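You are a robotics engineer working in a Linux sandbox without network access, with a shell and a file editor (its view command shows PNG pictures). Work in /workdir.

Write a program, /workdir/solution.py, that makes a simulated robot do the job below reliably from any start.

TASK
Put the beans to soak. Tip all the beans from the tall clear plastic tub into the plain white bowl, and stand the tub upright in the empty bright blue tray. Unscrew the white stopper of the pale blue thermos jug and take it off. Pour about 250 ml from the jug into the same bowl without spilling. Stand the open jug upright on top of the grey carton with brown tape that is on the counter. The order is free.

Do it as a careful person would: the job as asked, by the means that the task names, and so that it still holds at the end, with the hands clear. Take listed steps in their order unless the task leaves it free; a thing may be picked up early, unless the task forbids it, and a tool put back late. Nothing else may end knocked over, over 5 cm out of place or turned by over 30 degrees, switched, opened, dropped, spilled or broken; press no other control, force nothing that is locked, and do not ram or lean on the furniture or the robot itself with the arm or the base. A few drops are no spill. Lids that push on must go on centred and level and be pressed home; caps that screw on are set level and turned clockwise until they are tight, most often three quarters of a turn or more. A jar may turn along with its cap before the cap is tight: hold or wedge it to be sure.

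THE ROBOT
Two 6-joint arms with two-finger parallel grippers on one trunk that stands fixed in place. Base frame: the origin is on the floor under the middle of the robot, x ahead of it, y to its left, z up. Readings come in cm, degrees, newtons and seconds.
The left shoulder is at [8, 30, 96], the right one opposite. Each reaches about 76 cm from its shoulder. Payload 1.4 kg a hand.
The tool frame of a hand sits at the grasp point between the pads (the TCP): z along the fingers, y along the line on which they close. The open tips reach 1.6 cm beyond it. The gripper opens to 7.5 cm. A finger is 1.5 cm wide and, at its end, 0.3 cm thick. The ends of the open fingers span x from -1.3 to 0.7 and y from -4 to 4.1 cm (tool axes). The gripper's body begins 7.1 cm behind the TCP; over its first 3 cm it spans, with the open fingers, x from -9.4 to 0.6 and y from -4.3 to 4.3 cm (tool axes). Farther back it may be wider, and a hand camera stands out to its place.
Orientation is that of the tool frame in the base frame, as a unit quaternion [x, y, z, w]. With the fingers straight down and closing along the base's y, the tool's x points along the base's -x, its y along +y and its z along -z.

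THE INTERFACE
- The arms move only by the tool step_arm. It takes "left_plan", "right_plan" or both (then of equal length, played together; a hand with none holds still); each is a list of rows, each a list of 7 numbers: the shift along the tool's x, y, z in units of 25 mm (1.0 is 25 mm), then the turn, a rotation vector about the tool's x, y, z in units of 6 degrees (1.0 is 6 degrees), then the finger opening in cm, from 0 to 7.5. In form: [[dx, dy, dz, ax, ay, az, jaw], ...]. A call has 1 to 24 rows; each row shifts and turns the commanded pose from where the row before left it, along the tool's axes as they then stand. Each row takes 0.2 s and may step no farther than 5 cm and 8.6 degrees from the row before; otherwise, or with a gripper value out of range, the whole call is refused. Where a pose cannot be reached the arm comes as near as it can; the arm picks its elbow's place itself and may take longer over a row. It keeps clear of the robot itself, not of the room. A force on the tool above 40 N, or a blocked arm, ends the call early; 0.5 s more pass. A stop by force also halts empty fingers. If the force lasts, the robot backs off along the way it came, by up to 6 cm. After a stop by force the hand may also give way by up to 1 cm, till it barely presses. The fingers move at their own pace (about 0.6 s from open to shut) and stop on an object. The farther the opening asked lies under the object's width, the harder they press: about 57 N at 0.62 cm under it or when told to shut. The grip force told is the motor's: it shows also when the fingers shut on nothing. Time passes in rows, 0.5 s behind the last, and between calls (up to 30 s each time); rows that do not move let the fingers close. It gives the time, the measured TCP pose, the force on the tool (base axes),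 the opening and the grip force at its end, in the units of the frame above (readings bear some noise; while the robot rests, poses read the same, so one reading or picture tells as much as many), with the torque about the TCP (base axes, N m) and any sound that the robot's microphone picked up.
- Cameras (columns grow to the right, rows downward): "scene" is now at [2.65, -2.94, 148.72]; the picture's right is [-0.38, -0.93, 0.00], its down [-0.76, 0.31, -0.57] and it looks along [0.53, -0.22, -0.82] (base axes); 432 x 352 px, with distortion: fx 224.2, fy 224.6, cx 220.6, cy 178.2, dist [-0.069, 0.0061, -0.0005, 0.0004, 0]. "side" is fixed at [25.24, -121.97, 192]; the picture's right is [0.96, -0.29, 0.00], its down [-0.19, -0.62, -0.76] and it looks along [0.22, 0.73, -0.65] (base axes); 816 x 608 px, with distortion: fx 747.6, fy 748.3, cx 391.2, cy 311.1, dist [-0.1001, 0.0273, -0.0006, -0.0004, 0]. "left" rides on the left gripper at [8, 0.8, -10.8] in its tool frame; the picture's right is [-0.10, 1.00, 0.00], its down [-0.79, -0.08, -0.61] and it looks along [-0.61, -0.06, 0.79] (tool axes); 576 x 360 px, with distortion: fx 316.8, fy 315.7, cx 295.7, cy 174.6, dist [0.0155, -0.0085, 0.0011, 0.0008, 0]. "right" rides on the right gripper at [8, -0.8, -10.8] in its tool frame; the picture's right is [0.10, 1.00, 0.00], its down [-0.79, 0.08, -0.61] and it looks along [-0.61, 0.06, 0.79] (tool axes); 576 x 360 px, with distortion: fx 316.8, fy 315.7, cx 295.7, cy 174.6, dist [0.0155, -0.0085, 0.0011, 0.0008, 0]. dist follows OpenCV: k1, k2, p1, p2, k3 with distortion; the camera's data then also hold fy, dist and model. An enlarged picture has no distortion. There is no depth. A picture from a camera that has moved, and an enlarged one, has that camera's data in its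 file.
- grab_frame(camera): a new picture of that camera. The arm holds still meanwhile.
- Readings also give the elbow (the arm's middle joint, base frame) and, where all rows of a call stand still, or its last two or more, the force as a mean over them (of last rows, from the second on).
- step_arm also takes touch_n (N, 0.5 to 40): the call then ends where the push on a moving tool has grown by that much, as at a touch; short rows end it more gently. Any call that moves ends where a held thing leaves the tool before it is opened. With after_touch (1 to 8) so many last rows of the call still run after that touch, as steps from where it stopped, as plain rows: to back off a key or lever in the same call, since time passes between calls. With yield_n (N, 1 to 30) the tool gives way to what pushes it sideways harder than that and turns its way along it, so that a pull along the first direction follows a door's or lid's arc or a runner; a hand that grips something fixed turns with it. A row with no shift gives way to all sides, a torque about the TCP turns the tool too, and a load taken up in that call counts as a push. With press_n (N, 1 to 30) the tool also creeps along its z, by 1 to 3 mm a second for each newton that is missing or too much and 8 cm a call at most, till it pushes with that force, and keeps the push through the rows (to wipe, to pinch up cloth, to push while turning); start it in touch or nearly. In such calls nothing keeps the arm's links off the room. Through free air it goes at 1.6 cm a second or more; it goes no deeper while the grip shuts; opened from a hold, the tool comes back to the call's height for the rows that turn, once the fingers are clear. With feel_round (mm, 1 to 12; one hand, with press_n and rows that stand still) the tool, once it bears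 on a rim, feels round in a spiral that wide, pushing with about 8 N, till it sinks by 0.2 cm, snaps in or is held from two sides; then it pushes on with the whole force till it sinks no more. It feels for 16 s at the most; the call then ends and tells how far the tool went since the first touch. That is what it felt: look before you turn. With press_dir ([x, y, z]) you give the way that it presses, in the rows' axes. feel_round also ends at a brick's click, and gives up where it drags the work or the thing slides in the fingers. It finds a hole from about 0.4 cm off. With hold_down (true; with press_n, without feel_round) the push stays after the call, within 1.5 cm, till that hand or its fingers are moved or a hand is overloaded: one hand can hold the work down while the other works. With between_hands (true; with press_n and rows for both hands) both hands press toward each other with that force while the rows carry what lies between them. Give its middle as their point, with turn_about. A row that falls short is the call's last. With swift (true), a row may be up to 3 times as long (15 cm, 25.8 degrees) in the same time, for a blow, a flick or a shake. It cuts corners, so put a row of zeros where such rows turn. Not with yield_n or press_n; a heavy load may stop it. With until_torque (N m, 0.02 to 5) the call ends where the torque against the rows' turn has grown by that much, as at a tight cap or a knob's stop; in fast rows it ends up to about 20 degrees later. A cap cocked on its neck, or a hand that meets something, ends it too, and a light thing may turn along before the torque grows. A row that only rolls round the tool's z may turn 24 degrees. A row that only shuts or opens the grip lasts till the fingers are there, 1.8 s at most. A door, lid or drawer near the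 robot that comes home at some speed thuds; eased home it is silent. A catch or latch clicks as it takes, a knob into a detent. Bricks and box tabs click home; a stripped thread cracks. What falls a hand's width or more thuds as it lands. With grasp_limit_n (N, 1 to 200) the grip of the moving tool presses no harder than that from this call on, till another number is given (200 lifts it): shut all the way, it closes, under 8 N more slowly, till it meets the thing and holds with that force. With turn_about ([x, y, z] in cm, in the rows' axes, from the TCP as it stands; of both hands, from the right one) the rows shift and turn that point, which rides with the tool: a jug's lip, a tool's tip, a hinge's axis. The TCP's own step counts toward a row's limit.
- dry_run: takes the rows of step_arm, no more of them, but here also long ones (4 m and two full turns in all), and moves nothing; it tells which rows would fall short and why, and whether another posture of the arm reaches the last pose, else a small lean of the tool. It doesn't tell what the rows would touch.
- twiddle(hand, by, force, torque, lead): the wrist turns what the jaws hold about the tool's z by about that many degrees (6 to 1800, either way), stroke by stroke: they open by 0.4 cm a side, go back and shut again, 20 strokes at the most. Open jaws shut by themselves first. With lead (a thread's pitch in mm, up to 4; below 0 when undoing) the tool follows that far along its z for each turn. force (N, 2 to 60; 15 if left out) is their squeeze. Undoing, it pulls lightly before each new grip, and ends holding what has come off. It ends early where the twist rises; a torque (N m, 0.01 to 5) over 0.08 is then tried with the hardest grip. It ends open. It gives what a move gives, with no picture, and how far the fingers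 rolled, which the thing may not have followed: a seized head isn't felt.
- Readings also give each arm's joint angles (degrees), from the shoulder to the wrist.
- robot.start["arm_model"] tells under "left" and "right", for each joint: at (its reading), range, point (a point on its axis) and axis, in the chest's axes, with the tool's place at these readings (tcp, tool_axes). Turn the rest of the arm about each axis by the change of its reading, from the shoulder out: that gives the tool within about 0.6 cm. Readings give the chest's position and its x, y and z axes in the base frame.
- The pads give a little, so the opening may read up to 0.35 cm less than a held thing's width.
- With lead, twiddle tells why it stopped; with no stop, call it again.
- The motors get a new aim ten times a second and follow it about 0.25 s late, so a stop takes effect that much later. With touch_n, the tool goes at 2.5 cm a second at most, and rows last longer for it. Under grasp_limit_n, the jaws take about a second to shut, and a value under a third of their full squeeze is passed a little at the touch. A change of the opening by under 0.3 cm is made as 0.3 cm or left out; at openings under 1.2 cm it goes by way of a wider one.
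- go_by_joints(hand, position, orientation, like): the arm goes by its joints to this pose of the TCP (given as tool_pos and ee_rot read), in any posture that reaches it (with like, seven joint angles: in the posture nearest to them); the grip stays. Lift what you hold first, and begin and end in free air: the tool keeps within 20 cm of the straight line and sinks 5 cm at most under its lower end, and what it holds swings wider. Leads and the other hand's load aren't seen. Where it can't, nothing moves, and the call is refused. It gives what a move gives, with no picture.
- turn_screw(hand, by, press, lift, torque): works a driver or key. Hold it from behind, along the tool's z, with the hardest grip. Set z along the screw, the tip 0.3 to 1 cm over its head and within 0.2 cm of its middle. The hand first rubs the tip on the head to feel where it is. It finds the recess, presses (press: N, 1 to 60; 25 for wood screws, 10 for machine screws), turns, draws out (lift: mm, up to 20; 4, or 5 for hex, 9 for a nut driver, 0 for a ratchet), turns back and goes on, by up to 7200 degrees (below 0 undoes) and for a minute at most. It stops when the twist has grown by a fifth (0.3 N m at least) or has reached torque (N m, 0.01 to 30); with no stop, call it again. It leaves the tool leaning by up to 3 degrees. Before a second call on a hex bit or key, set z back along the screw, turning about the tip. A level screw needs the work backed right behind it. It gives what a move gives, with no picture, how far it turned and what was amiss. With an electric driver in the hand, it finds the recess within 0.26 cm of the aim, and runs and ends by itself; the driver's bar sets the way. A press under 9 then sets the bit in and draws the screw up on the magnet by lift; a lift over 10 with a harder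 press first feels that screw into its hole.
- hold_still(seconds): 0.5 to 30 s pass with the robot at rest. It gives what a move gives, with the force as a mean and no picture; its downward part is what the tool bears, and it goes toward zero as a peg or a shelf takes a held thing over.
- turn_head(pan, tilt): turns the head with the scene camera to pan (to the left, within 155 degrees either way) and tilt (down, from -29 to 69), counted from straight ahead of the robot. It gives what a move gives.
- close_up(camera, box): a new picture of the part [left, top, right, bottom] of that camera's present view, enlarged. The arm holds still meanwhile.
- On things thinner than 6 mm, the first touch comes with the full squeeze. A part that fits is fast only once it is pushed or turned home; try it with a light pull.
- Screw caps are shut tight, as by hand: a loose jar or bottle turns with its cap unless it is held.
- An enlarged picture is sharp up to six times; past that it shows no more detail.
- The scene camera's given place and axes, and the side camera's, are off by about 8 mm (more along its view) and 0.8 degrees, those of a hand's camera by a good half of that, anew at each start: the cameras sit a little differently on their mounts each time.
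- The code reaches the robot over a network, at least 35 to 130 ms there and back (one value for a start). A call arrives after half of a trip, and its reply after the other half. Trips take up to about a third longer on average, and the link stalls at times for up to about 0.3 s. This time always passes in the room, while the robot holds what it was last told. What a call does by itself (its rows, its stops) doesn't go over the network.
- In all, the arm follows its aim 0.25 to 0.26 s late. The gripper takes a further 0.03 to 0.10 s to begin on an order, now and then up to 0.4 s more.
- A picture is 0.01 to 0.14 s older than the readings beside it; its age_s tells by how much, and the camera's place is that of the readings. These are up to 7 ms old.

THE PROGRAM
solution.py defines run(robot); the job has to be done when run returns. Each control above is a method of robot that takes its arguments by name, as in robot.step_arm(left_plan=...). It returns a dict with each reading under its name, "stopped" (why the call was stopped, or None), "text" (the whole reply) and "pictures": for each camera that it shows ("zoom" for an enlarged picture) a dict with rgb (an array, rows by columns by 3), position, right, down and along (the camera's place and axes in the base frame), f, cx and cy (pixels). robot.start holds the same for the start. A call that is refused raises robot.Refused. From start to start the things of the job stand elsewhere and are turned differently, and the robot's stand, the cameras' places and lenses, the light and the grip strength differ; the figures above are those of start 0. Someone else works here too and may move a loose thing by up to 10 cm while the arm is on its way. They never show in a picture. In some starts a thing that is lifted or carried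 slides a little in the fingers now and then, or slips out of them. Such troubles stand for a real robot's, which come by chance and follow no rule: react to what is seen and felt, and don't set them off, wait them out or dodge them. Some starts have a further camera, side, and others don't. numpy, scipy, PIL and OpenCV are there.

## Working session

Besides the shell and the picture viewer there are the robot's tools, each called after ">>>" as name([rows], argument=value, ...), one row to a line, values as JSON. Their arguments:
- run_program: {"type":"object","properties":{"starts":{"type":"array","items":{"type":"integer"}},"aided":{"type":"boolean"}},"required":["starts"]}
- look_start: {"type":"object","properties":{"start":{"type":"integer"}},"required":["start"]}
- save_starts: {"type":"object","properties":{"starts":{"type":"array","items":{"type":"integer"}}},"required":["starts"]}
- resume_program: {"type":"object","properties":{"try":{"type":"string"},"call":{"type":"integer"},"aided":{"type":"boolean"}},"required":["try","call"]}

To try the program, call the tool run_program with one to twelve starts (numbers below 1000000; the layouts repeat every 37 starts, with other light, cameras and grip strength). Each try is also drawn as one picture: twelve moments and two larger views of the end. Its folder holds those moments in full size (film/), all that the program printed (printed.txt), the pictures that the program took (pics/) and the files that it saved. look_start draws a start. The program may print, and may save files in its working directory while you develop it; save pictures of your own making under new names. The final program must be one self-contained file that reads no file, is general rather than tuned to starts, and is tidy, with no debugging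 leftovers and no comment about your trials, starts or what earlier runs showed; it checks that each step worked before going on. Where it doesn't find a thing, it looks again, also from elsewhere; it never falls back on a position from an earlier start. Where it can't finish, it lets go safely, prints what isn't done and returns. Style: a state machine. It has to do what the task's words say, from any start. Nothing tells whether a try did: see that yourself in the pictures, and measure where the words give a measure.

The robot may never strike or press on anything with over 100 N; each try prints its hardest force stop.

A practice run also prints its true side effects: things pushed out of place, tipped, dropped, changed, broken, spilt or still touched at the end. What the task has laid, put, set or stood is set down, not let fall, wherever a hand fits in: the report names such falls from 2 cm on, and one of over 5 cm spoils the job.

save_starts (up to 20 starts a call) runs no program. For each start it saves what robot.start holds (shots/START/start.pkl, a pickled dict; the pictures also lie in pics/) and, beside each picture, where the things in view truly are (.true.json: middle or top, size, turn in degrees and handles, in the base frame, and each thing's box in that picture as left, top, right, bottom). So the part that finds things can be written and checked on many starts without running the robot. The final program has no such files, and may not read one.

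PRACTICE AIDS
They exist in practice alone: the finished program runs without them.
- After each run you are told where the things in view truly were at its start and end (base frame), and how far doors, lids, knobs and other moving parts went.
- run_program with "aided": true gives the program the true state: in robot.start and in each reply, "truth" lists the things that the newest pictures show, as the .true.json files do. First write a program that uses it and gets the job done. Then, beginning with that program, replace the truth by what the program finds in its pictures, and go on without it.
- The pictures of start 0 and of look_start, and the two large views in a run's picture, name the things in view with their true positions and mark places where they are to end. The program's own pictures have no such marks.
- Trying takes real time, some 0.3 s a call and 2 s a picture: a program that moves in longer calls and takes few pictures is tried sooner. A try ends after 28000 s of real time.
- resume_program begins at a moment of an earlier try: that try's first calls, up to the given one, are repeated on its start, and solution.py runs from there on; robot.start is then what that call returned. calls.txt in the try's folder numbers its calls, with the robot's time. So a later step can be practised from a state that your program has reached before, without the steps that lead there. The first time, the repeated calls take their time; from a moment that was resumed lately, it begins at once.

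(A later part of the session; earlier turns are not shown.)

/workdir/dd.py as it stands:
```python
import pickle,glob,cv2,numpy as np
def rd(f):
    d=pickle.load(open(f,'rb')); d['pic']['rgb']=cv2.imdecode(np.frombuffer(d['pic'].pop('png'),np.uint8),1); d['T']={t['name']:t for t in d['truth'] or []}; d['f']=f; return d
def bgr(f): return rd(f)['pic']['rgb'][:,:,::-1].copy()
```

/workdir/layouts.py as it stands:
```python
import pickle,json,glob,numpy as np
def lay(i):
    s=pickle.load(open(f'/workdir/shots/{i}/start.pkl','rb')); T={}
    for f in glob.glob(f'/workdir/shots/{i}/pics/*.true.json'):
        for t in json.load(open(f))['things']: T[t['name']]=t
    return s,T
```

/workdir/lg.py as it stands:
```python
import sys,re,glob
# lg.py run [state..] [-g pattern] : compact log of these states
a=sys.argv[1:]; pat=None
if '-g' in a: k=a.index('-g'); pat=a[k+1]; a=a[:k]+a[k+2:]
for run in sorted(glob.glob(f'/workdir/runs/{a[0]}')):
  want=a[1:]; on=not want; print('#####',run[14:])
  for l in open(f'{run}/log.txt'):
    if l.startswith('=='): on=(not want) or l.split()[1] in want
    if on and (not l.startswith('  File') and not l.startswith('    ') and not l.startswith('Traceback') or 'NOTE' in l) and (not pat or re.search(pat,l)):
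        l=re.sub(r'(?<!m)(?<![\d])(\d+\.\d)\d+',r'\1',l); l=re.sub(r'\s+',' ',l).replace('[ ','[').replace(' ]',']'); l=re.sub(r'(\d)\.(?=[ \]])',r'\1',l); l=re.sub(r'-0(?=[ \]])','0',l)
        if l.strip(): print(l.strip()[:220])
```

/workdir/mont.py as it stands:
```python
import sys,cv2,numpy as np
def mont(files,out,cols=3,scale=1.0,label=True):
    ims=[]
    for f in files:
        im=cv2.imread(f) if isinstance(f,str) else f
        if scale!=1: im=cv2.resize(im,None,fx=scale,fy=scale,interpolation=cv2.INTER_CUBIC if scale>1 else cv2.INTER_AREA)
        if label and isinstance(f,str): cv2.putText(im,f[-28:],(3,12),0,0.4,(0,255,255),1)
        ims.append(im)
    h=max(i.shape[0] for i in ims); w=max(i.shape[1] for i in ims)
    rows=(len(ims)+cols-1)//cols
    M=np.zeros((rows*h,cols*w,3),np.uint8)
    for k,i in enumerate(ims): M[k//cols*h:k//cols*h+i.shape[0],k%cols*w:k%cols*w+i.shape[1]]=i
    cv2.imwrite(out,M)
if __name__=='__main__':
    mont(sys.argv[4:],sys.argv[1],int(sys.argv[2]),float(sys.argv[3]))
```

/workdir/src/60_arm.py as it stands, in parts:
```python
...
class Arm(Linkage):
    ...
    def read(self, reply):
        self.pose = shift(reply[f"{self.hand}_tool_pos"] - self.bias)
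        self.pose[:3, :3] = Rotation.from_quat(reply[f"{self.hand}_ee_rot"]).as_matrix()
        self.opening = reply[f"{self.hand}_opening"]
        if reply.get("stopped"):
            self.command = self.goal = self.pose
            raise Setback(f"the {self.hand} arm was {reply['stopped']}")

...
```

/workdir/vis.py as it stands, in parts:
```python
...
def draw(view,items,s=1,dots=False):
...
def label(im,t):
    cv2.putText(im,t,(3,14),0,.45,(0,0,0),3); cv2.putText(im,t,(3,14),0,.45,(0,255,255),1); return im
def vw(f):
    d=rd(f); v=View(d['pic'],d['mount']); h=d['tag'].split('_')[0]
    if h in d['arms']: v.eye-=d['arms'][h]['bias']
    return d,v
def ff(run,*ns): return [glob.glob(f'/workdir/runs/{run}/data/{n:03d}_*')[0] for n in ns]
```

```bash
cd /workdir && for s in 1 8 2; do python lg.py "020_start$s" pour_water -g 'water_in|hop|####' | sed 's/\[[0-9]* \([0-9]*\)\] . hop at/t\1/; s/W .*//' | paste - - | cut -c1-170 | awk 'NR==1||NR>3' ; done
```

```text
##### 020_start1	#73 water_in 0 m0.88 tilt 58.7/58.4 jug [53.8, -9.8, 107.1] y82 t59
t231 [56.6 -6 113.4] err [0.2 0.1 -0.1] [1 1 -1] 	#76 water_in 5 m0.74 tilt 79.6/80.6 jug [53.9, -9.2, 105.4] y92 t81
t232 [56.4 -6.8 113.8] err [0.2 0.2 -0.1] [1 1 0] 	#77 water_in 5 m0.74 tilt 83.2/84.0 jug [53.8, -9.6, 105.7] y102 t85
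t233 [56.3 -7.4 114.1] err [0.2 0.1 -0.1] [1 1 -1] 	#78 water_in 5 m0.73 tilt 85.5/86.7 jug [53.8, -9.8, 106.0] y121 t87
t234 [56.2 -7.8 114.3] err [0.2 0.2 -0.1] [1 1 0] 	#79 water_in 5 m0.70 tilt 87.0/88.2 jug [53.8, -10.0, 106.0] y143 t89
t235 [56.1 -8.1 114.6] err [0.3 0.2 0.1] [1 1 0] 	#80 water_in 5 m0.68 tilt 88.3/89.4 jug [53.8, -10.1, 106.2] y165 t90
t236 [56 -8.5 114.5] err [0.3 0.1 -0.2] [2 1 -1] 	#81 water_in 5 m0.66 tilt 89.6/91.3 jug [53.7, -10.3, 106.1] y-160 t92
t237 [55.8 -8.9 114.7] err [0.2 0.1 -0.1] [2 1 -1] 	#82 water_in 8 m0.66 tilt 90.9/92.6 jug [53.6, -10.5, 106.2] y-146 t93
t238 [55.8 -9.1 115.1] err [0.2 0.2 0.2] [2 0 -1] 	#83 water_in 40 m0.65 tilt 92.2/93.5 jug [53.7, -10.6, 106.6] y-141 t94
t239 [55.7 -9.4 115.2] err [0.3 0.2 0.2] [2 0 0] 	#84 water_in 65 m0.59 tilt 93.2/95.0 jug [53.6, -10.7, 106.7] y-134 t96
t240 [55.7 -9.6 115.6] err [0.3 0.3 0.5] [2 0 0] 	#85 water_in 100 m0.62 tilt 94.2/95.8 jug [53.7, -10.8, 107.1] y-133 t96
t241 [55.5 -9.9 115.8] err [0.2 0.3 0.6] [2 0 0] 	#86 water_in 132 m0.57 tilt 95.2/96.7 jug [53.6, -10.9, 107.3] y-131 t97
t242 [55.4 -9.9 116.1] err [0.1 0.4 0.9] [1 0 0] 	#87 water_in 169 m0.57 tilt 95.6/96.9 jug [53.6, -11.0, 107.6] y-133 t98
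t244 [55.4 -10 116.5] err [0.1 0.4 1.3] [1 -1 0] 	#88 water_in 188 m0.57 tilt 96.0/96.9 jug [53.6, -11.1, 108.0] y-136 t98
t244 [55.4 -10.1 116.8] err [0.1 0.4 1.5] [1 -1 0] 	#89 water_in 197 m0.57 tilt 96.4/97.5 jug [53.6, -11.1, 108.3] y-136 t98
t246 [55.2 -10.2 116.8] err [0 0.4 1.5] [1 -1 0] 	#90 water_in 218 m0.55 tilt 96.8/97.5 jug [53.5, -11.2, 108.3] y-136 t98
t247 [55.2 -10.2 116.8] err [0.1 0.6 1.5] [0 -1 0] 	#91 water_in 232 m0.56 tilt 97.2/97.8 jug [53.5, -11.2, 108.3] y-135 t98
t248 [55.2 -10.3 117] err [0 0.6 1.6] [1 -1 0] 	#92 water_in 246 m0.55 tilt 97.6/98.6 jug [53.5, -11.2, 108.6] y-133 t99
t249 [55.1 -10.4 117.5] err [0 0.6 2] [0 -1 0] 	#93 water_in 260 m0.59 tilt 98.0/98.5 jug [53.5, -11.3, 108.9] y-136 t99
t250 [55.9 -9.3 115] err [0.2 -0.5 0.2] [1 -1 0] 	t251 [56.3 -7.1 115.2] err [0.1 -0.2 1.3] [-1 -2 0] 
t251 [56.9 -5.5 114] err [0.3 -0.3 1.3] [-1 -2 0] 	t252 [57.3 -4.2 113.3] err [0.3 -0.3 1.6] [-2 -3 0] 
t253 [57.7 -3.2 113.7] err [0.4 -0.3 1.7] [-3 -3 0] 	#94 water_in 285 m0.91 tilt 60.0/58.1 jug [54.7, -9.4, 107.6] y88 t59
##### 020_start8	#106 water_in 5 m0.91 tilt 55.4/55.8 jug [53.2, -45.0, 106.6] y-44 t56
t289 [57.3 -49.3 113.3] err [0.6 -0.4 0] [0 0 0] 	#109 water_in 0 m0.90 tilt 79.6/79.5 jug [54.4, -45.6, 104.5] y-14 t79
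t290 [56.9 -48.4 113.7] err [0.6 -0.3 -0.1] [0 0 0] 	#110 water_in 0 m0.91 tilt 83.2/83.1 jug [54.3, -45.2, 104.7] y-3 t83
t291 [56.6 -47.9 114.1] err [0.6 -0.3 0.1] [0 0 0] 	#111 water_in 0 m0.90 tilt 85.5/85.5 jug [54.2, -45.1, 105.1] y6 t85
t292 [56.4 -47.6 114.2] err [0.6 -0.3 -0.1] [0 0 0] 	#112 water_in 0 m0.89 tilt 87.0/86.8 jug [54.0, -44.9, 105.1] y11 t86
t293 [56.3 -47.2 114.4] err [0.6 -0.3 0] [0 0 0] 	#113 water_in 0 m0.88 tilt 88.3/88.4 jug [54.1, -44.7, 105.3] y17 t88
t294 [56.2 -46.9 114.5] err [0.6 -0.3 0] [0 0 0] 	#114 water_in 0 m0.87 tilt 89.6/89.7 jug [54.0, -44.6, 105.3] y22 t89
t295 [56 -46.6 114.6] err [0.6 -0.3 0] [0 0 0] 	#115 water_in 0 m0.86 tilt 90.9/90.9 jug [53.9, -44.5, 105.4] y27 t90
t296 [55.8 -46.2 114.8] err [0.5 -0.2 0.1] [0 0 0] 	#116 water_in 0 m0.85 tilt 92.2/92.3 jug [53.8, -44.3, 105.5] y33 t92
t297 [55.6 -45.9 115.1] err [0.5 -0.3 0.3] [0 -1 0] 	#117 water_in 5 m0.85 tilt 93.5/93.7 jug [53.8, -44.2, 105.8] y39 t93
t298 [55.5 -45.6 115.3] err [0.5 -0.3 0.4] [0 -1 0] 	#118 water_in 23 m0.84 tilt 94.8/95.5 jug [53.8, -44.0, 106.1] y47 t95
t299 [55.3 -45.2 115.8] err [0.5 -0.2 0.8] [-1 -1 0] 	#119 water_in 60 m0.86 tilt 96.1/97.4 jug [53.8, -43.9, 106.5] y54 t97
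t300 [55.1 -44.8 116.4] err [0.4 -0.2 1.3] [-1 -2 0] 	#120 water_in 107 m0.88 tilt 97.1/99.3 jug [53.9, -43.8, 107.1] y62 t99
t302 [54.8 -44.5 117.2] err [0.2 -0.1 2] [-2 -4 0] 	#121 water_in 169 m0.88 tilt 98.1/101.5 jug [53.8, -43.8, 107.9] y69 t101
t302 [54.5 -44.3 118] err [0 0 2.7] [-3 -5 0] 	#122 water_in 227 m0.88 tilt 98.5/102.7 jug [53.8, -43.6, 108.7] y75 t102
t304 [54.4 -44.1 118.4] err [-0.1 0 3] [-3 -5 0] 	#123 water_in 275 m0.89 tilt 98.9/103.7 jug [53.8, -43.6, 109.0] y78 t103
t305 [54.6 -45.7 118.8] err [-0.8 0.6 4.2] [-4 -7 0] 	t305 [55.8 -47.6 117.6] err [-0.5 0.5 3.8] [-4 -6 0] 
t306 [56.7 -49.3 116.2] err [-0.3 0.4 3.6] [-3 -6 0] 	t307 [57.5 -50.6 114.7] err [-0.1 0.4 3.3] [-3 -5 0] 
t308 [58 -51.6 113.6] err [0 0.4 3.2] [-2 -5 1] 	#124 water_in 301 m0.91 tilt 60.0/64.4 jug [54.9, -45.7, 106.4] y-45 t64
##### 020_start2	#66 water_in 0 m0.91 tilt 56.8/56.7 jug [53.5, -17.2, 105.4] y43 t59
t224 [59.1 -16.8 110.3] err [0.6 -0.4 -3] [3 2 0] 	#69 water_in 0 m0.76 tilt 79.6/80.0 jug [53.4, -16.3, 103.0] y20 t82
t225 [58.4 -17.4 111.2] err [0.6 -0.4 -2.7] [3 2 -1] 	#70 water_in 0 m0.75 tilt 83.2/83.7 jug [53.2, -16.6, 103.7] y8 t86
t226 [57.9 -17.9 111.6] err [0.5 -0.4 -2.6] [3 2 0] 	#71 water_in 0 m0.74 tilt 85.5/85.8 jug [52.9, -16.7, 103.9] y-16 t88
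t227 [57.7 -18.1 111.9] err [0.5 -0.3 -2.5] [3 2 -1] 	#72 water_in 0 m0.73 tilt 87.0/87.8 jug [52.8, -16.8, 104.1] y-46 t90
t228 [57.5 -18.3 112.2] err [0.6 -0.3 -2.3] [2 2 -1] 	#73 water_in 5 m0.74 tilt 88.3/88.6 jug [52.8, -17.0, 104.5] y-68 t91
t229 [57.2 -18.6 112.6] err [0.5 -0.3 -2] [2 1 -1] 	#74 water_in 12 m0.76 tilt 89.6/90.3 jug [52.7, -17.1, 104.8] y-96 t93
t230 [56.9 -18.8 112.8] err [0.5 -0.3 -1.9] [3 1 -1] 	#75 water_in 40 m0.75 tilt 90.9/91.7 jug [52.5, -17.2, 105.0] y-107 t94
t231 [56.7 -18.9 113.5] err [0.5 -0.2 -1.4] [2 0 0] 	#76 water_in 78 m0.77 tilt 91.9/93.0 jug [52.6, -17.3, 105.6] y-123 t96
t232 [56.4 -19.1 113.8] err [0.5 -0.2 -1.1] [2 0 0] 	#77 water_in 113 m0.77 tilt 92.9/94.1 jug [52.5, -17.5, 105.9] y-129 t96
t233 [56.3 -19.2 114.1] err [0.5 -0.2 -0.8] [2 0 0] 	#78 water_in 150 m0.79 tilt 93.3/94.7 jug [52.6, -17.5, 106.3] y-135 t97
t234 [56.2 -19.2 114.4] err [0.4 -0.2 -0.6] [1 -1 0] 	#79 water_in 180 m0.80 tilt 93.7/95.1 jug [52.6, -17.6, 106.5] y-137 t97
t235 [56.1 -19.3 114.7] err [0.4 -0.1 -0.3] [1 -1 0] 	#80 water_in 205 m0.81 tilt 94.1/95.4 jug [52.5, -17.7, 106.8] y-142 t98
t236 [56 -19.3 115] err [0.4 -0.1 0] [1 -1 0] 	#81 water_in 227 m0.84 tilt 94.5/96.0 jug [52.6, -17.7, 107.1] y-143 t99
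t237 [56 -19.3 115.1] err [0.4 0 0] [1 -1 0] 	#82 water_in 246 m0.84 tilt 94.9/96.1 jug [52.5, -17.7, 107.1] y-144 t99
t238 [55.9 -19.4 115.3] err [0.4 0 0.2] [0 -2 0] 	#83 water_in 260 m0.84 tilt 95.3/96.7 jug [52.5, -17.8, 107.5] y-146 t99
t239 [57.1 -18.4 114.8] err [0.2 -0.5 0.3] [0 -3 0] 	t240 [58.5 -17 114.3] err [0.3 -0.3 0.7] [-1 -3 0] 
t241 [59.7 -16 113.3] err [0.4 -0.4 0.9] [-2 -3 0] 	t242 [60.5 -15.3 112.2] err [0.4 -0.5 0.9] [-2 -2 0] 
t242 [61.4 -14.5 111.1] err [0.6 -0.4 0.8] [-2 -3 0] 	#84 water_in 280 m0.92 tilt 60.0/60.3 jug [54.4, -16.1, 105.5] y50 t62
```

```bash
cd /workdir && cat > /tmp/a.py <<'E'
exec(open('/workdir/vis.py').read())
ims=[]
for run,h,ns in (('020_start8','right',(94,100,119,122)),('020_start1','left',(67,83,86,92)),('020_start2','left',(62,75,78,82))):
  for f in ff(run,*ns):
    d,v=vw(f); a=d['arms'][h]; held=a['pose']@a['load']
    im=draw(v,[(held,open_jug_outline,(0,0,255))],1); ims.append(label(im,run[4:]+' '+f.split('/')[-1]))
mont(ims,'/tmp/m.png',4)
E
python /tmp/a.py
```

```text
(no output)
```

View /tmp/m.png

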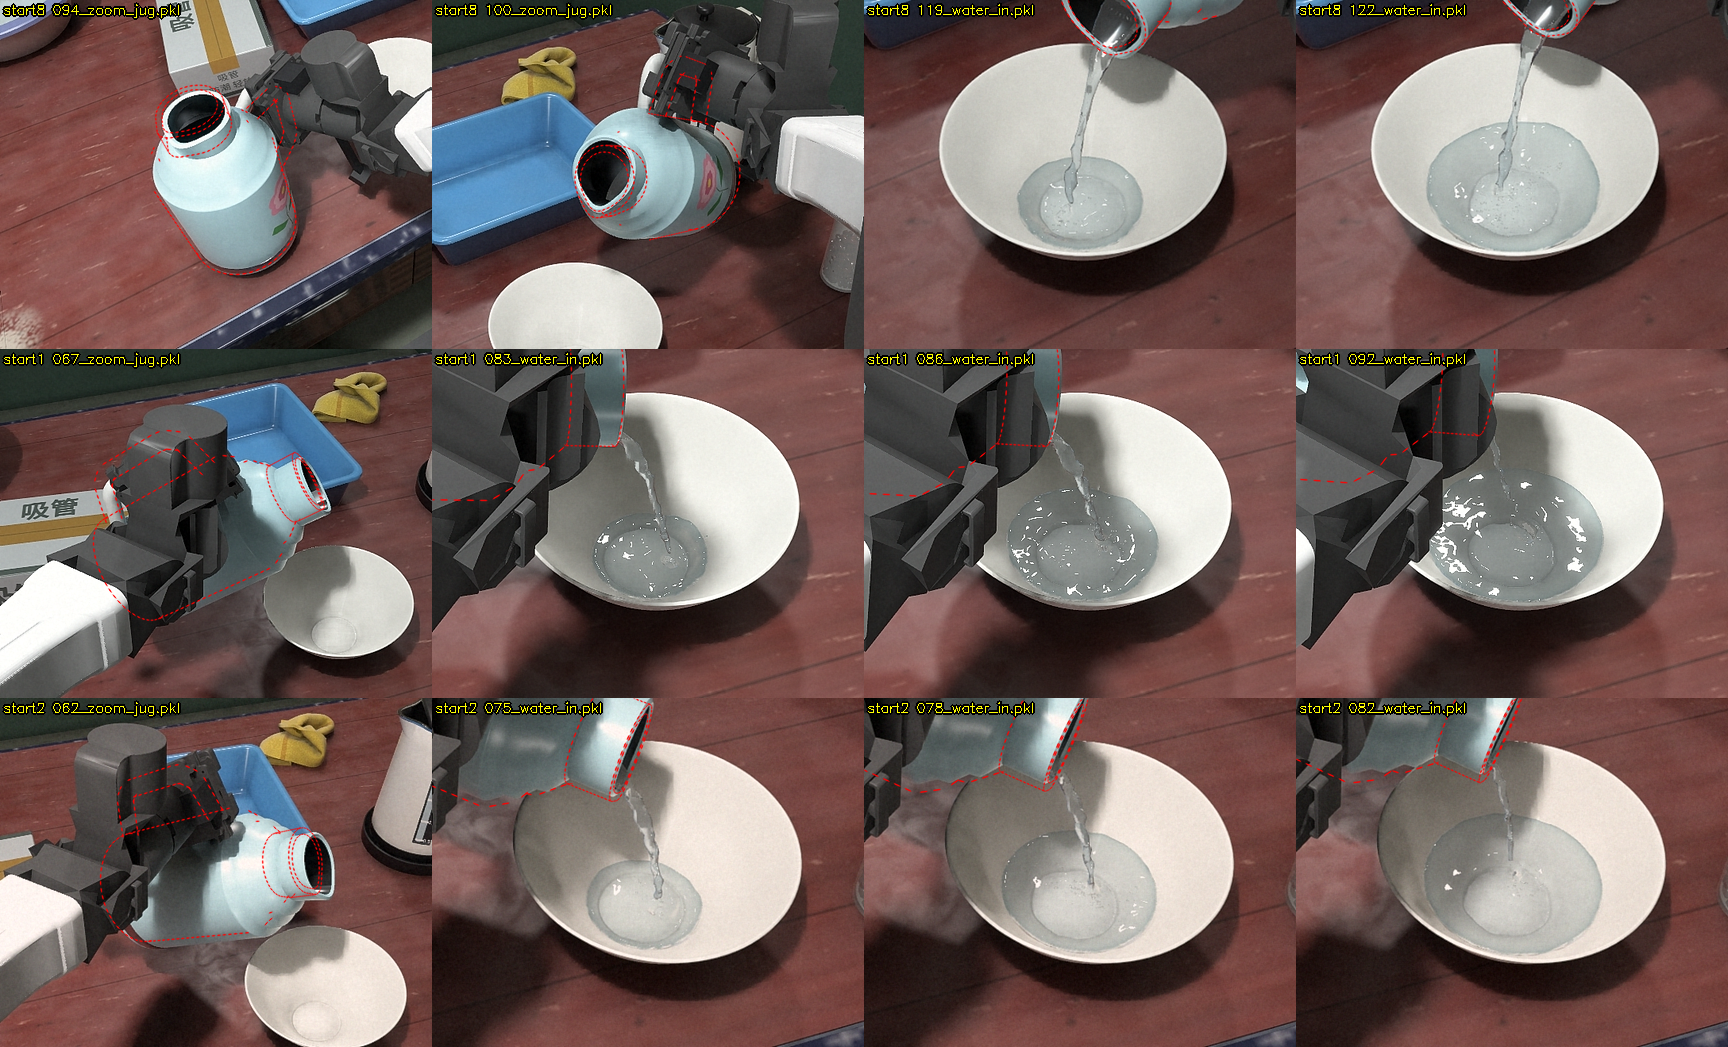

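```bash
cd /workdir && cat > /tmp/a.py <<'E'
exec(open('/workdir/vis.py').read())
ims=[]
for s in (0,1,2,4,5,8,11,29):
  f=glob.glob(f'runs/020_start{s}/data/*beans_in_bowl*')[0]
  d,v=vw(f); ims.append(label(draw(v,[],1),f'{s} '+f.split('/')[-1]))
for s in (1,3,8,11):
  fs=sorted(glob.glob(f'runs/020_start{s}/data/*wide*')); f=fs[-3]
  d,v=vw(f); ims.append(label(draw(v,[],1),f'{s} '+f.split('/')[-1]))
mont(ims,'/tmp/m.png',4)
E
python /tmp/a.py
```

```text
(no output)
```

View /tmp/m.png

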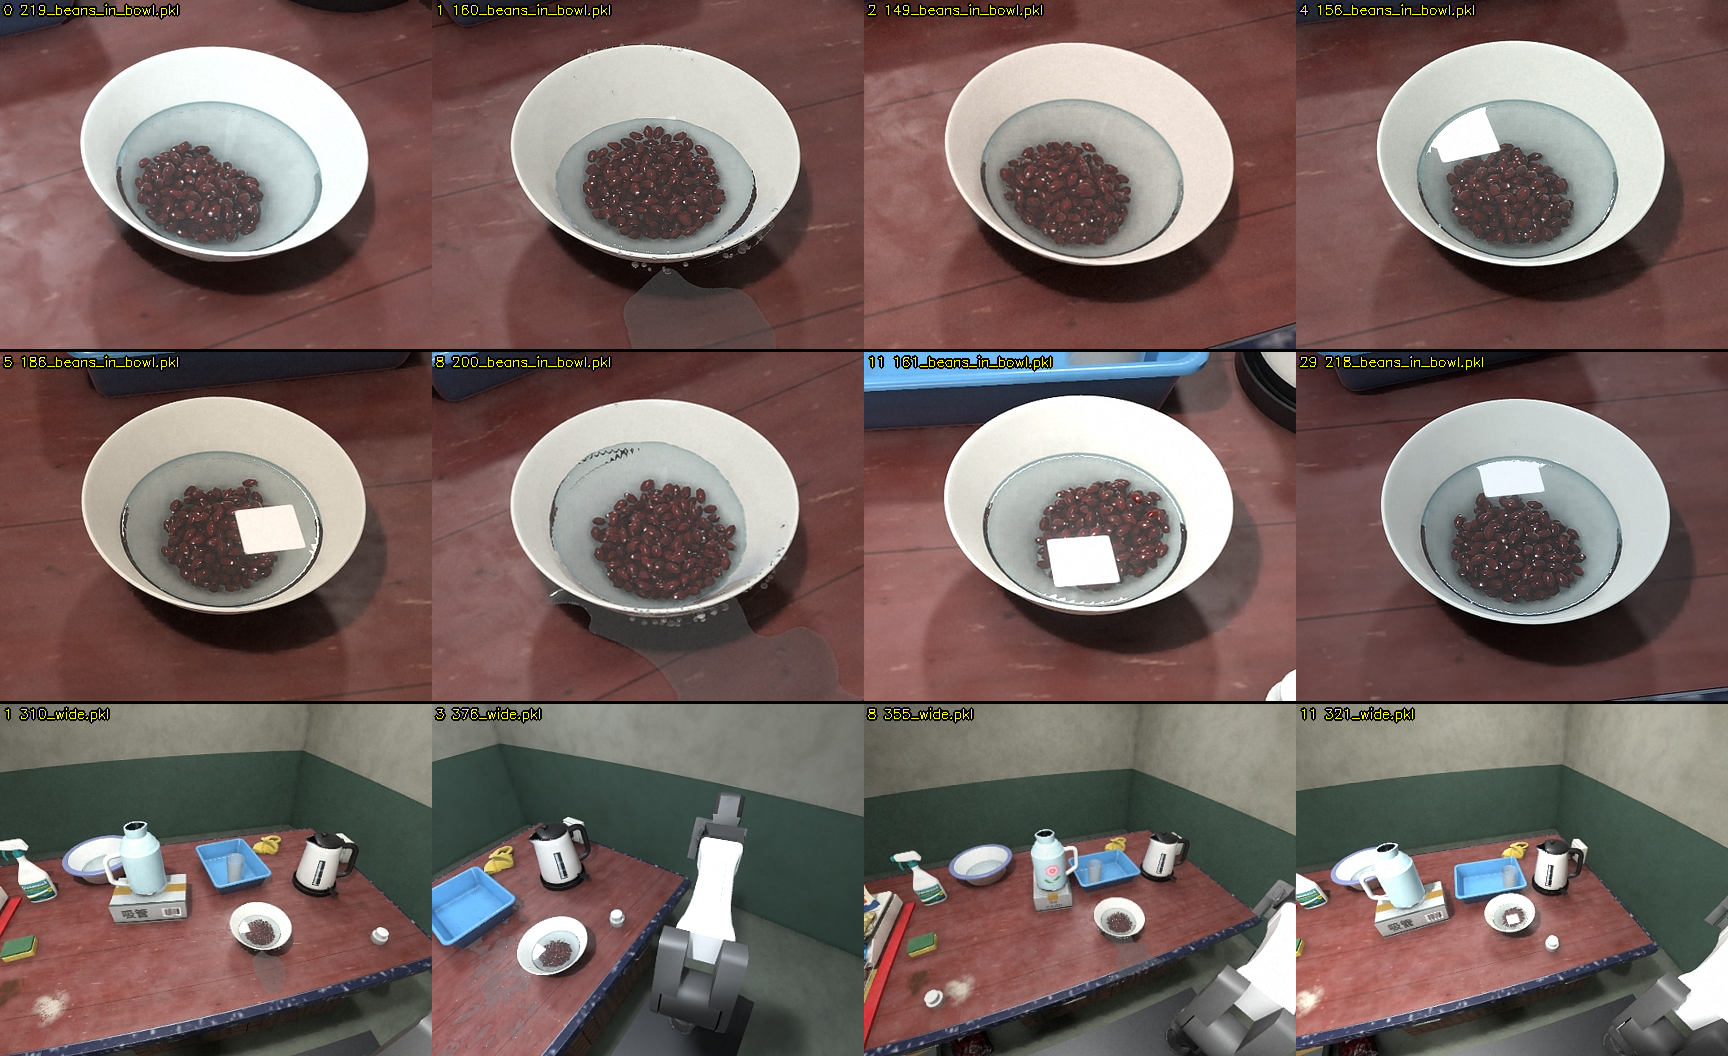

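```bash
cd /workdir && for s in 4 1 8 29; do python lg.py "020_start$s" place_tub -g '####|^ \[|sight' | cut -c1-130 | sed 's/bias.*tub/ /'; grep -n MOVED runs/020_start$s/log.txt | grep -v "egg\|88.7" | cut -c1-120; done
```

```text
##### 020_start4
[389 394] r travel at [74.4 -25.8 103.4] err [-0.4 0.2 0.8] [0 0 0] W 0.3 op 7.2
[390 395] r settle at [74.7 -25.9 102.8] err [-0.1 0 0.2] [0 0 0] W 0.3 op 7.2
#150 sight tub m0.63 off [0.2 -0.1 0.5] rot [0 0 2]   [75.2, -25.7, 101.5] y39 t20
[397 399] r glide at [75.9 -26 97.1] err [0.2 -0.2 0.7] [0 -1 0] W 0.3 op 7.2
[403 405] r land at [76.9 -25.9 92.8] err [0 0 0] [0 0 0] W 0.0 op 7.2
[404 406] r relax at [76.9 -26 92.8] err [0 0 0] [0 0 0] W 0.0 op 7.2
[405 407] r set_jaw at [76.9 -26 92.8] err [0 0 0] [0 0 0] W 0.0 op 7.2
[406 409] r glide at [74.6 -26 92.8] err [0.2 -0.1 -0.5] [0 0 0] W 0.0 op 7.2
[407 410] r glide at [71 -25.9 95] err [0.1 -0.2 -0.8] [0 1 0] W 0.0 op 7.2
[408 416] r travel at [15.1 -62.2 112] err [0.1 -0.2 0] [0 0 0] W 0.0 op 7.2
[409 416] r hop at [15 -62.1 111.8] err [0 -0.1 -0.2] [0 0 0] W 0.0 op 7.2
280:     MOVED 351 bean tub [ 35.2 -48.1  90.5] -> [ 35.2 -49.3  90.5] t 0
323:     MOVED 406 bean tub [ 77.  -26.   91.1] -> [ 74.7 -26.1  91.1] t 6
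325:     MOVED 407 bean tub [ 74.7 -26.1  91.1] -> [ 71.1 -26.   93.3] t 5
327:     MOVED 408 bean tub [ 71.1 -26.   93.3] -> [ 14.6 -62.6 109.9] t 4
##### 020_start1
[386 375] r travel at [77.6 -23.6 103.6] err [-0.5 -0.1 1.2] [-1 -1 0] W 0.3 op 7.2
[388 377] r settle at [78.1 -23.6 102.8] err [0.1 0 0.3] [0 0 0] W 0.3 op 7.2
#154 sight tub m0.58 off [0.1 -0.1 0.3] rot [0 1 1]   [79.5, -25.4, 101.2] y-143 t25
[395 380] r glide at [79 -23.5 96.9] err [0.1 0 0.3] [0 -1 1] W 0.3 op 7.2
[401 387] r land at [80.3 -23.6 93.1] err [0 0 0] [0 0 0] W 0.0 op 7.2
[402 387] r relax at [80.3 -23.6 93.1] err [0 0 0] [0 0 0] W 0.0 op 7.2
[403 389] r set_jaw at [80.3 -23.6 93.1] err [0 0 0] [0 0 0] W 0.0 op 7.4
[404 390] r glide at [77.8 -23.8 92.6] err [0 0 -0.9] [0 1 0] W 0.0 op 7.4
[405 391] r glide at [74.3 -23.9 95.1] err [0.1 0 -1] [0 1 0] W 0.0 op 7.4
[407 398] r travel at [15.3 -62.2 112.2] err [0.3 -0.2 0.2] [-1 0 0] W 0.0 op 7.4
[408 399] r hop at [14.9 -62 112] err [-0.1 0 0] [0 0 0] W 0.0 op 7.4
287:     MOVED 348 bean tub [ 50.7 -47.7  90.5] -> [ 51.5 -48.2  90.5] t 0
##### 020_start8
[461 432] r travel at [76.3 -34.8 103.2] err [-0.1 0.2 0.6] [0 -1 0] W 0.3 op 7.0
[462 433] r settle at [76.4 -35 102.7] err [0 0 0.1] [0 0 0] W 0.3 op 7.0
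#183 sight tub m0.62 off [0.2 -0.1 0.3] rot [0 1 -1]   [75.0, -33.9, 100.3] y-113 t12 stopper [38.6, 34.3, 87.
[474 441] r travel at [75.7 -34.1 102] err [-0.3 -0.4 -0.3] [0 1 0] W 0.3 op 7.0
[475 441] r settle at [75.9 -33.8 102.3] err [0 0 0.1] [0 0 0] W 0.3 op 7.0
#194 sight tub m0.60 off [0 0 0] rot [0 0 0]   [74.5, -33.0, 99.9] y-111 t13 stopper [38.6, 34.3, 87.3] y162 t
[482 445] r glide at [77.3 -33.9 96.8] err [0.2 -0.1 0.4] [0 -1 0] W 0.3 op 7.0
[486 449] r land at [78.4 -33.9 93.3] err [0 0 0] [0 0 0] W 0.0 op 7.0
[487 450] r relax at [78.4 -34 93.3] err [0 0 0] [0 0 0] W 0.0 op 7.0
[488 451] r set_jaw at [78.4 -34 93.3] err [0 -0.1 0] [0 0 0] W 0.0 op 7.4
[489 452] r glide at [75.8 -33.8 93] err [-0.1 -0.1 -0.8] [0 1 0] W 0.0 op 7.4
[490 454] r glide at [72.9 -33.6 95.8] err [0.5 -0.2 -0.5] [0 0 0] W 0.0 op 7.4
[491 459] r travel at [15.1 -62.1 112.2] err [0.1 -0.1 0.2] [0 0 0] W 0.0 op 7.4
[492 460] r hop at [14.9 -61.9 112.3] err [-0.1 0.1 0.3] [0 0 0] W 0.0 op 7.4
98:     MOVED 113 thermos jug [39.7 -5.2 97.1] -> [40.7 -4.9 97.1] t 0
102:     MOVED 115 thermos jug [40.7 -4.9 97.1] -> [41.3 -4.7 97.1] t 0
##### 020_start29
[485 453] r travel at [72.6 -13.9 101.5] err [-0.3 -0.3 -0.8] [-1 1 0] W 0.3 op 7.1
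[486 454] r settle at [72.9 -13.6 102.5] err [0 0 0.1] [0 0 0] W 0.3 op 7.1
#212 sight tub m0.57 off [0 0 0] rot [-1 0 2]   [72.3, -14.9, 100.1] y61 t12
[493 457] r glide at [74.3 -13.4 96.9] err [0.2 0 0.3] [0 -1 0] W 0.3 op 7.1
[497 461] r land at [75.5 -13 93.3] err [0 -0.1 0] [0 0 0] W 0.0 op 7.1
[498 462] r relax at [75.5 -13.1 93.3] err [0 0 0] [0 0 0] W 0.0 op 7.1
[499 463] r set_jaw at [75.5 -13.1 93.3] err [0 -0.1 0] [0 0 0] W 0.0 op 7.4
[500 464] r glide at [73 -13.6 92.9] err [0 0 -0.9] [0 1 0] W 0.0 op 7.4
[501 466] r glide at [70 -14.5 95.2] err [0.3 -0.1 -1.1] [0 0 0] W 0.0 op 7.4
[503 472] r travel at [15.1 -62 112] err [0.1 0 0] [0 0 0] W 0.0 op 7.4
[504 473] r hop at [15 -62 111.9] err [0 0 -0.1] [0 0 0] W 0.0 op 7.4
39:     MOVED 38 thermos jug [42.4 21.4 97.1] -> [42.5 20.8 97.1] t 0
42:     MOVED 42 thermos jug [42.5 20.8 97.1] -> [42.5 19.5 97.1] t 0
47:     MOVED 44 thermos jug [42.5 19.5 97.1] -> [42.3 17.7 97.1] t 0
136:     MOVED 134 thermos jug [41.9 17.1 97.1] -> [42.2 16.6 97.1] t 0
140:     MOVED 139 thermos jug [42.2 16.6 97.1] -> [42.1 15.2 97.1] t 0
144:     MOVED 141 thermos jug [42.1 15.2 97.1] -> [41.7 14.4 97.1] t 0
386:     MOVED 449 bean tub [ 39.4 -42.5  90.5] -> [ 39.7 -43.   90.5] t 0
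431:     MOVED 502 noodle bowl [ 46.2 -14.2  89.2] -> [ 45.8 -14.5  89.2] t 0
```

```bash
cd /workdir && for s in 7 29 21; do python lg.py "020_start$s" survey review hold_jug unscrew let_go -g '####|standing|SETB|inspect jug|==' | cut -c1-150 | awk '/not to be seen/{exit} {print}' | head -42; done
```

```text
##### 020_start7
== survey 4 t15 real 33
#2 inspect jug m0.69 [41 10.4 86.3] y-10 t2.1 guess [0.1 0.1 -0.1] t1.6 true [40.3 9.6 85] y-11 t0
#3 inspect jug m0.29 [54.9 12.6 82.4] y-149 t1.7 guess [0.5 0.1 -0.7] t1.9 true [40.3 9.6 85] y-11 t0
#4 inspect jug m0.68 [41 10.3 86.1] y-10 t1.7 guess [2.3 0.5 -1.7] t0.7 true [40.3 9.6 85] y-11 t0
standing jug [41.8 10.2 85] -10
standing bowl [50.4 -19.9 85] 158
standing tray [88.8 -15.3 85] 80
standing carton [81 11.8 85] -3
standing tub [45.1 -52.6 85] 126
== review 84 t83 real 241
#44 inspect jug m0.69 [44.1 8.8 85] y-112 t0.9 guess [0.2 0 -0.5] t0.3 true [43.1 8.6 85] y-110 t0
#45 inspect jug m0.26 [56.9 11.5 83.7] y-47 t0.5 guess [0.2 0.1 -0.4] t0.8 true [43.1 8.6 85] y-110 t0
#46 inspect jug m0.25 [46.2 15.3 84.5] y110 t1.4 guess [0.1 -0.1 -0.2] t1.2 true [43.1 8.6 85] y-110 t0
standing jug [44.2 9 85] -112
== hold_jug 108 t83 real 274
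#52 inspect jug m0.69 [44.1 8.8 85.1] y-112 t0.6 guess [-0.2 -0.1 0.1] t0.0 true [43.1 8.6 85] y-110 t0
#54 inspect jug m0.69 [44.1 8.8 84.9] y-112 t1.0 guess [0.1 0 -0.4] t0.4 true [43.1 8.6 85] y-110 t0
#55 inspect jug m0.26 [57.1 11.6 83.5] y-47 t0.6 guess [0.5 0.1 -0.7] t0.6 true [43.1 8.6 85] y-110 t0
#56 inspect jug m0.35 [47.4 10.5 82.3] y-38 t1.8 guess [1 -6.5 -2] t2.3 true [43.1 8.6 85] y-110 t0
== unscrew 124 t108 real 306
#60 inspect jug m0.60 [44.3 8.9 84.7] y-113 t1.3 guess [0.1 0 -0.3] t0.0 true [43.1 8.7 85] y-111 t0
#62 inspect jug m0.65 [44.2 8.9 84.9] y-177 t1.4 guess [0.1 0 -0.2] t0.9 true [43.1 8.7 85] y-111 t0
#63 inspect jug m0.59 [44.5 9 84.1] y-114 t2.0 guess [-2.2 -1.1 2.7] t2.3 true [43.1 8.7 85] y-111 t0
standing jug [44.4 9.1 85] -177
== let_go 340 t309 real 1157
== review 365 t345 real 1272
#149 inspect jug m0.74 [44.3 9.5 85.2] y-105 t0.4 guess [-0.2 -0.1 0.3] t0.5 true [43.3 9.3 85] y-103 t0
#150 inspect jug m0.71 [44.6 9.7 84.8] y-105 t0.3 guess [-4.2 -2.2 3.4] t2.7 true [43.3 9.3 85] y-103 t0
#151 inspect jug m0.74 [44.5 9.6 84.7] y-105 t1.4 guess [-0.3 -0.6 2] t2.4 true [43.3 9.3 85] y-103 t0
standing open_jug [44.5 9.7 85] -105
== review 461 t446 real 1939
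##### 020_start29
== survey 4 t15 real 25
#2 inspect jug m0.76 [40.5 20.8 86.5] y-141 t2.3 guess [0 0 0.1] t1.9 true [39.8 19.9 85] y-150 t0
#3 inspect jug m0.41 [82 -42.8 82.9] y109 t2.1 guess [0.7 -0.2 -0.5] t1.7 true [39.8 19.9 85] y-150 t0
#4 inspect jug m0.25 [52.3 30.8 82.5] y-75 t1.0 guess [0.1 0 0.1] t0.6 true [39.8 19.9 85] y-150 t0
standing jug [41.2 20.8 85] -141
standing bowl [47.5 -13.6 85] 162
standing tray [81.5 -10.8 85] 99
standing carton [80.2 13.4 85] 0
standing tub [40.8 -42.1 85] 133
== hold_jug 27 t24 real 75
#23 inspect jug m0.76 [41.3 20.7 85.3] y-140 t1.9 guess [0.1 -0.1 0.3] t0.0 true [39.8 19.9 85] y-150 t0
#25 inspect jug m0.74 [41.2 20.7 85.4] y-134 t2.0 guess [0 0 -0.1] t1.9 true [39.8 19.9 85] y-150 t0
#26 inspect jug m0.26 [53.8 31 80.6] y-85 t1.8 guess [1 0.7 -0.8] t1.4 true [39.8 19.9 85] y-150 t0
== unscrew 48 t43 real 136
#31 inspect jug m0.22 [40.8 22.2 85.8] y-138 t0.6 guess [-0.4 1.4 0.8] t0.0 true [40 17.3 85.1] y-168 t2
#33 inspect jug m0.59 [41.1 17.7 86] y-142 t1.7 guess [-0.1 -0.1 0.3] t1.3 true [40 17.3 85.1] y-168 t2
#34 inspect jug m0.34 [49.5 29.7 83.2] y65 t1.2 guess [0 0 0.1] t1.1 true [40 17.3 85.1] y-168 t1
#35 inspect jug m0.27 [42.8 35.5 82.3] y-127 t2.0 guess [-0.1 0 0.1] t1.6 true [40 17.3 85.1] y-168 t1
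standing jug [41.5 18.2 85] -142
!! SETBACK unscrew the jug has been moved
== let_go 54 t49 real 164
== review 63 t70 real 213
#52 inspect jug m0.77 [40.4 17.2 85.6] y-148 t2.3 guess [-0.2 -0.1 0.4] t1.7 true [39 16.5 85] y-168 t0
#53 inspect jug m0.25 [53 26.6 80.9] y74 t1.9 guess [1 0.7 -1.1] t1.8 true [39 16.5 85] y-168 t0
standing jug [40.4 17.3 85] -148
== hold_jug 86 t70 real 264
#59 inspect jug m0.76 [40.5 17.3 85.5] y-147 t2.1 guess [0.1 -0.1 0.5] t0.0 true [39 16.5 85] y-168 t0
#61 inspect jug m0.76 [40.4 17.2 85.6] y-160 t2.3 guess [0 0 0.3] t1.4 true [39 16.5 85] y-168 t0
#62 inspect jug m0.24 [52.8 26.4 81.1] y-93 t1.8 guess [0.7 0.3 -0.3] t0.7 true [39 16.5 85] y-168 t0
#63 inspect jug m0.32 [35.7 30.1 87.9] y-137 t2.0 guess [-0.1 -0.1 0.5] t1.0 true [39 16.5 85] y-168 t0
!! SETBACK hold_jug the left hand does not see the jug
== let_go 94 t86 real 301
== review 100 t97 real 329
#81 inspect jug m0.76 [40.5 17.3 85.4] y-160 t1.8 guess [0 0 0] t1.7 true [39 16.5 85] y-168 t0
#82 inspect jug m0.23 [52.6 26.2 81.6] y74 t1.7 guess [0.5 0.3 -0.4] t1.9 true [39 16.5 85] y-168 t0
standing jug [40.4 17.3 85] -160
== hold_jug 123 t97 real 374
#88 inspect jug m0.77 [40.5 17.2 85.4] y-160 t1.8 guess [0.1 -0.1 0.4] t0.0 true [39 16.5 85] y-168 t0
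#90 inspect jug m0.77 [40.5 17.2 85.4] y-160 t2.0 guess [0 0 0.1] t1.6 true [39 16.5 85] y-168 t0
#91 inspect jug m0.44 [40.9 17.5 83.7] y-79 t1.9 guess [-4.1 -3.2 2.3] t1.3 true [39 16.5 85] y-168 t0
== unscrew 145 t124 real 445
##### 020_start21
== survey 4 t15 real 31
#2 inspect jug m0.70 [43.8 51.6 84.7] y112 t2.2 guess [0 -0.1 0] t2.0 true [44.2 50.6 85] y115 t0
#3 inspect jug m0.61 [44.3 52.6 83.6] y-131 t0.4 guess [-2.7 -4.3 0.2] t1.6 true [44.2 50.6 85] y115 t0
#4 inspect jug m0.24 [56.7 61.9 86.6] y-102 t1.9 guess [-0.9 -0.7 0.6] t1.3 true [44.2 50.6 85] y115 t0
standing jug [44 51.6 85] 112
standing bowl [49.7 12.9 85] -165
standing tray [84.6 19 85] 8
standing carton [69.2 54.7 85] 105
standing tub [49.5 -13.9 85] 158
== let_go 27 t25 real 79
== review 27 t25 real 79
#39 inspect jug m0.65 [44.3 51.9 85.1] y113 t1.7 guess [0.9 1.1 -0.3] t1.0 true [44.2 50.6 85] y115 t0
#40 inspect jug m0.62 [44.3 51.8 84.8] y-122 t0.8 guess [-1.5 -2.4 2.8] t2.4 true [44.2 50.6 85] y115 t0
#41 inspect jug m0.24 [57.1 62 87.5] y-106 t1.4 guess [-0.4 -0.4 0.3] t0.5 true [44.2 50.6 85] y115 t0
standing jug [44.1 51.8 85] 113
== let_go 51 t25 real 119
== review 51 t25 real 119
#63 inspect jug m0.66 [44.4 51.9 85.2] y112 t1.9 guess [0.8 1.1 -0.1] t1.1 true [44.2 50.6 85] y115 t0
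#64 inspect jug m0.61 [43.8 51.1 85.2] y-123 t0.8 guess [-2.2 -3.2 3.3] t2.4 true [44.2 50.6 85] y115 t0
#65 inspect jug m0.22 [57.2 62.1 87.5] y-104 t1.3 guess [-0.2 -0.2 0.2] t1.0 true [44.2 50.6 85] y115 t0
standing jug [44.1 51.8 85] 112
== let_go 75 t25 real 158
== review 75 t25 real 158
#87 inspect jug m0.65 [44.3 51.8 85.1] y113 t1.6 guess [0.8 1 -0.3] t1.0 true [44.2 50.6 85] y115 t0
#88 inspect jug m0.62 [44.3 51.8 84.8] y-122 t0.8 guess [-1.7 -2.6 3] t2.5 true [44.2 50.6 85] y115 t0
#89 inspect jug m0.23 [57.1 61.9 87.7] y-104 t0.8 guess [-0.3 -0.4 0.4] t0.8 true [44.2 50.6 85] y115 t0
standing jug [44 51.8 85] 113
== let_go 99 t25 real 201
== review 99 t25 real 201
#111 inspect jug m0.65 [44.3 51.8 85] y113 t1.5 guess [0.8 1 -0.2] t1.3 true [44.2 50.6 85] y115 t0
#112 inspect jug m0.62 [44.3 51.8 84.9] y-121 t0.7 guess [-1.7 -2.5 3] t2.3 true [44.2 50.6 85] y115 t0
#113 inspect jug m0.22 [55.6 61.9 88.1] y-127 t2.5 guess [-2.6 -1.7 0.9] t0.7 true [44.2 50.6 85] y115 t0
standing jug [44 51.8 85] 113
== let_go 123 t25 real 238
== review 123 t25 real 238
#135 inspect jug m0.65 [44.4 51.9 85.1] y113 t1.7 guess [0.9 1.1 -0.2] t1.3 true [44.2 50.6 85] y115 t0
#136 inspect jug m0.60 [43.9 51.2 85.2] y-128 t0.8 guess [-2 -3 3.3] t2.4 true [44.2 50.6 85] y115 t0
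#137 inspect jug m0.21 [57.4 62.3 87.2] y-120 t0.2 guess [-0.5 -0.5 0.6] t0.5 true [44.2 50.6 85] y115 t0
standing jug [44 51.8 85] 113
== let_go 147 t25 real 273
== review 147 t25 real 273
```

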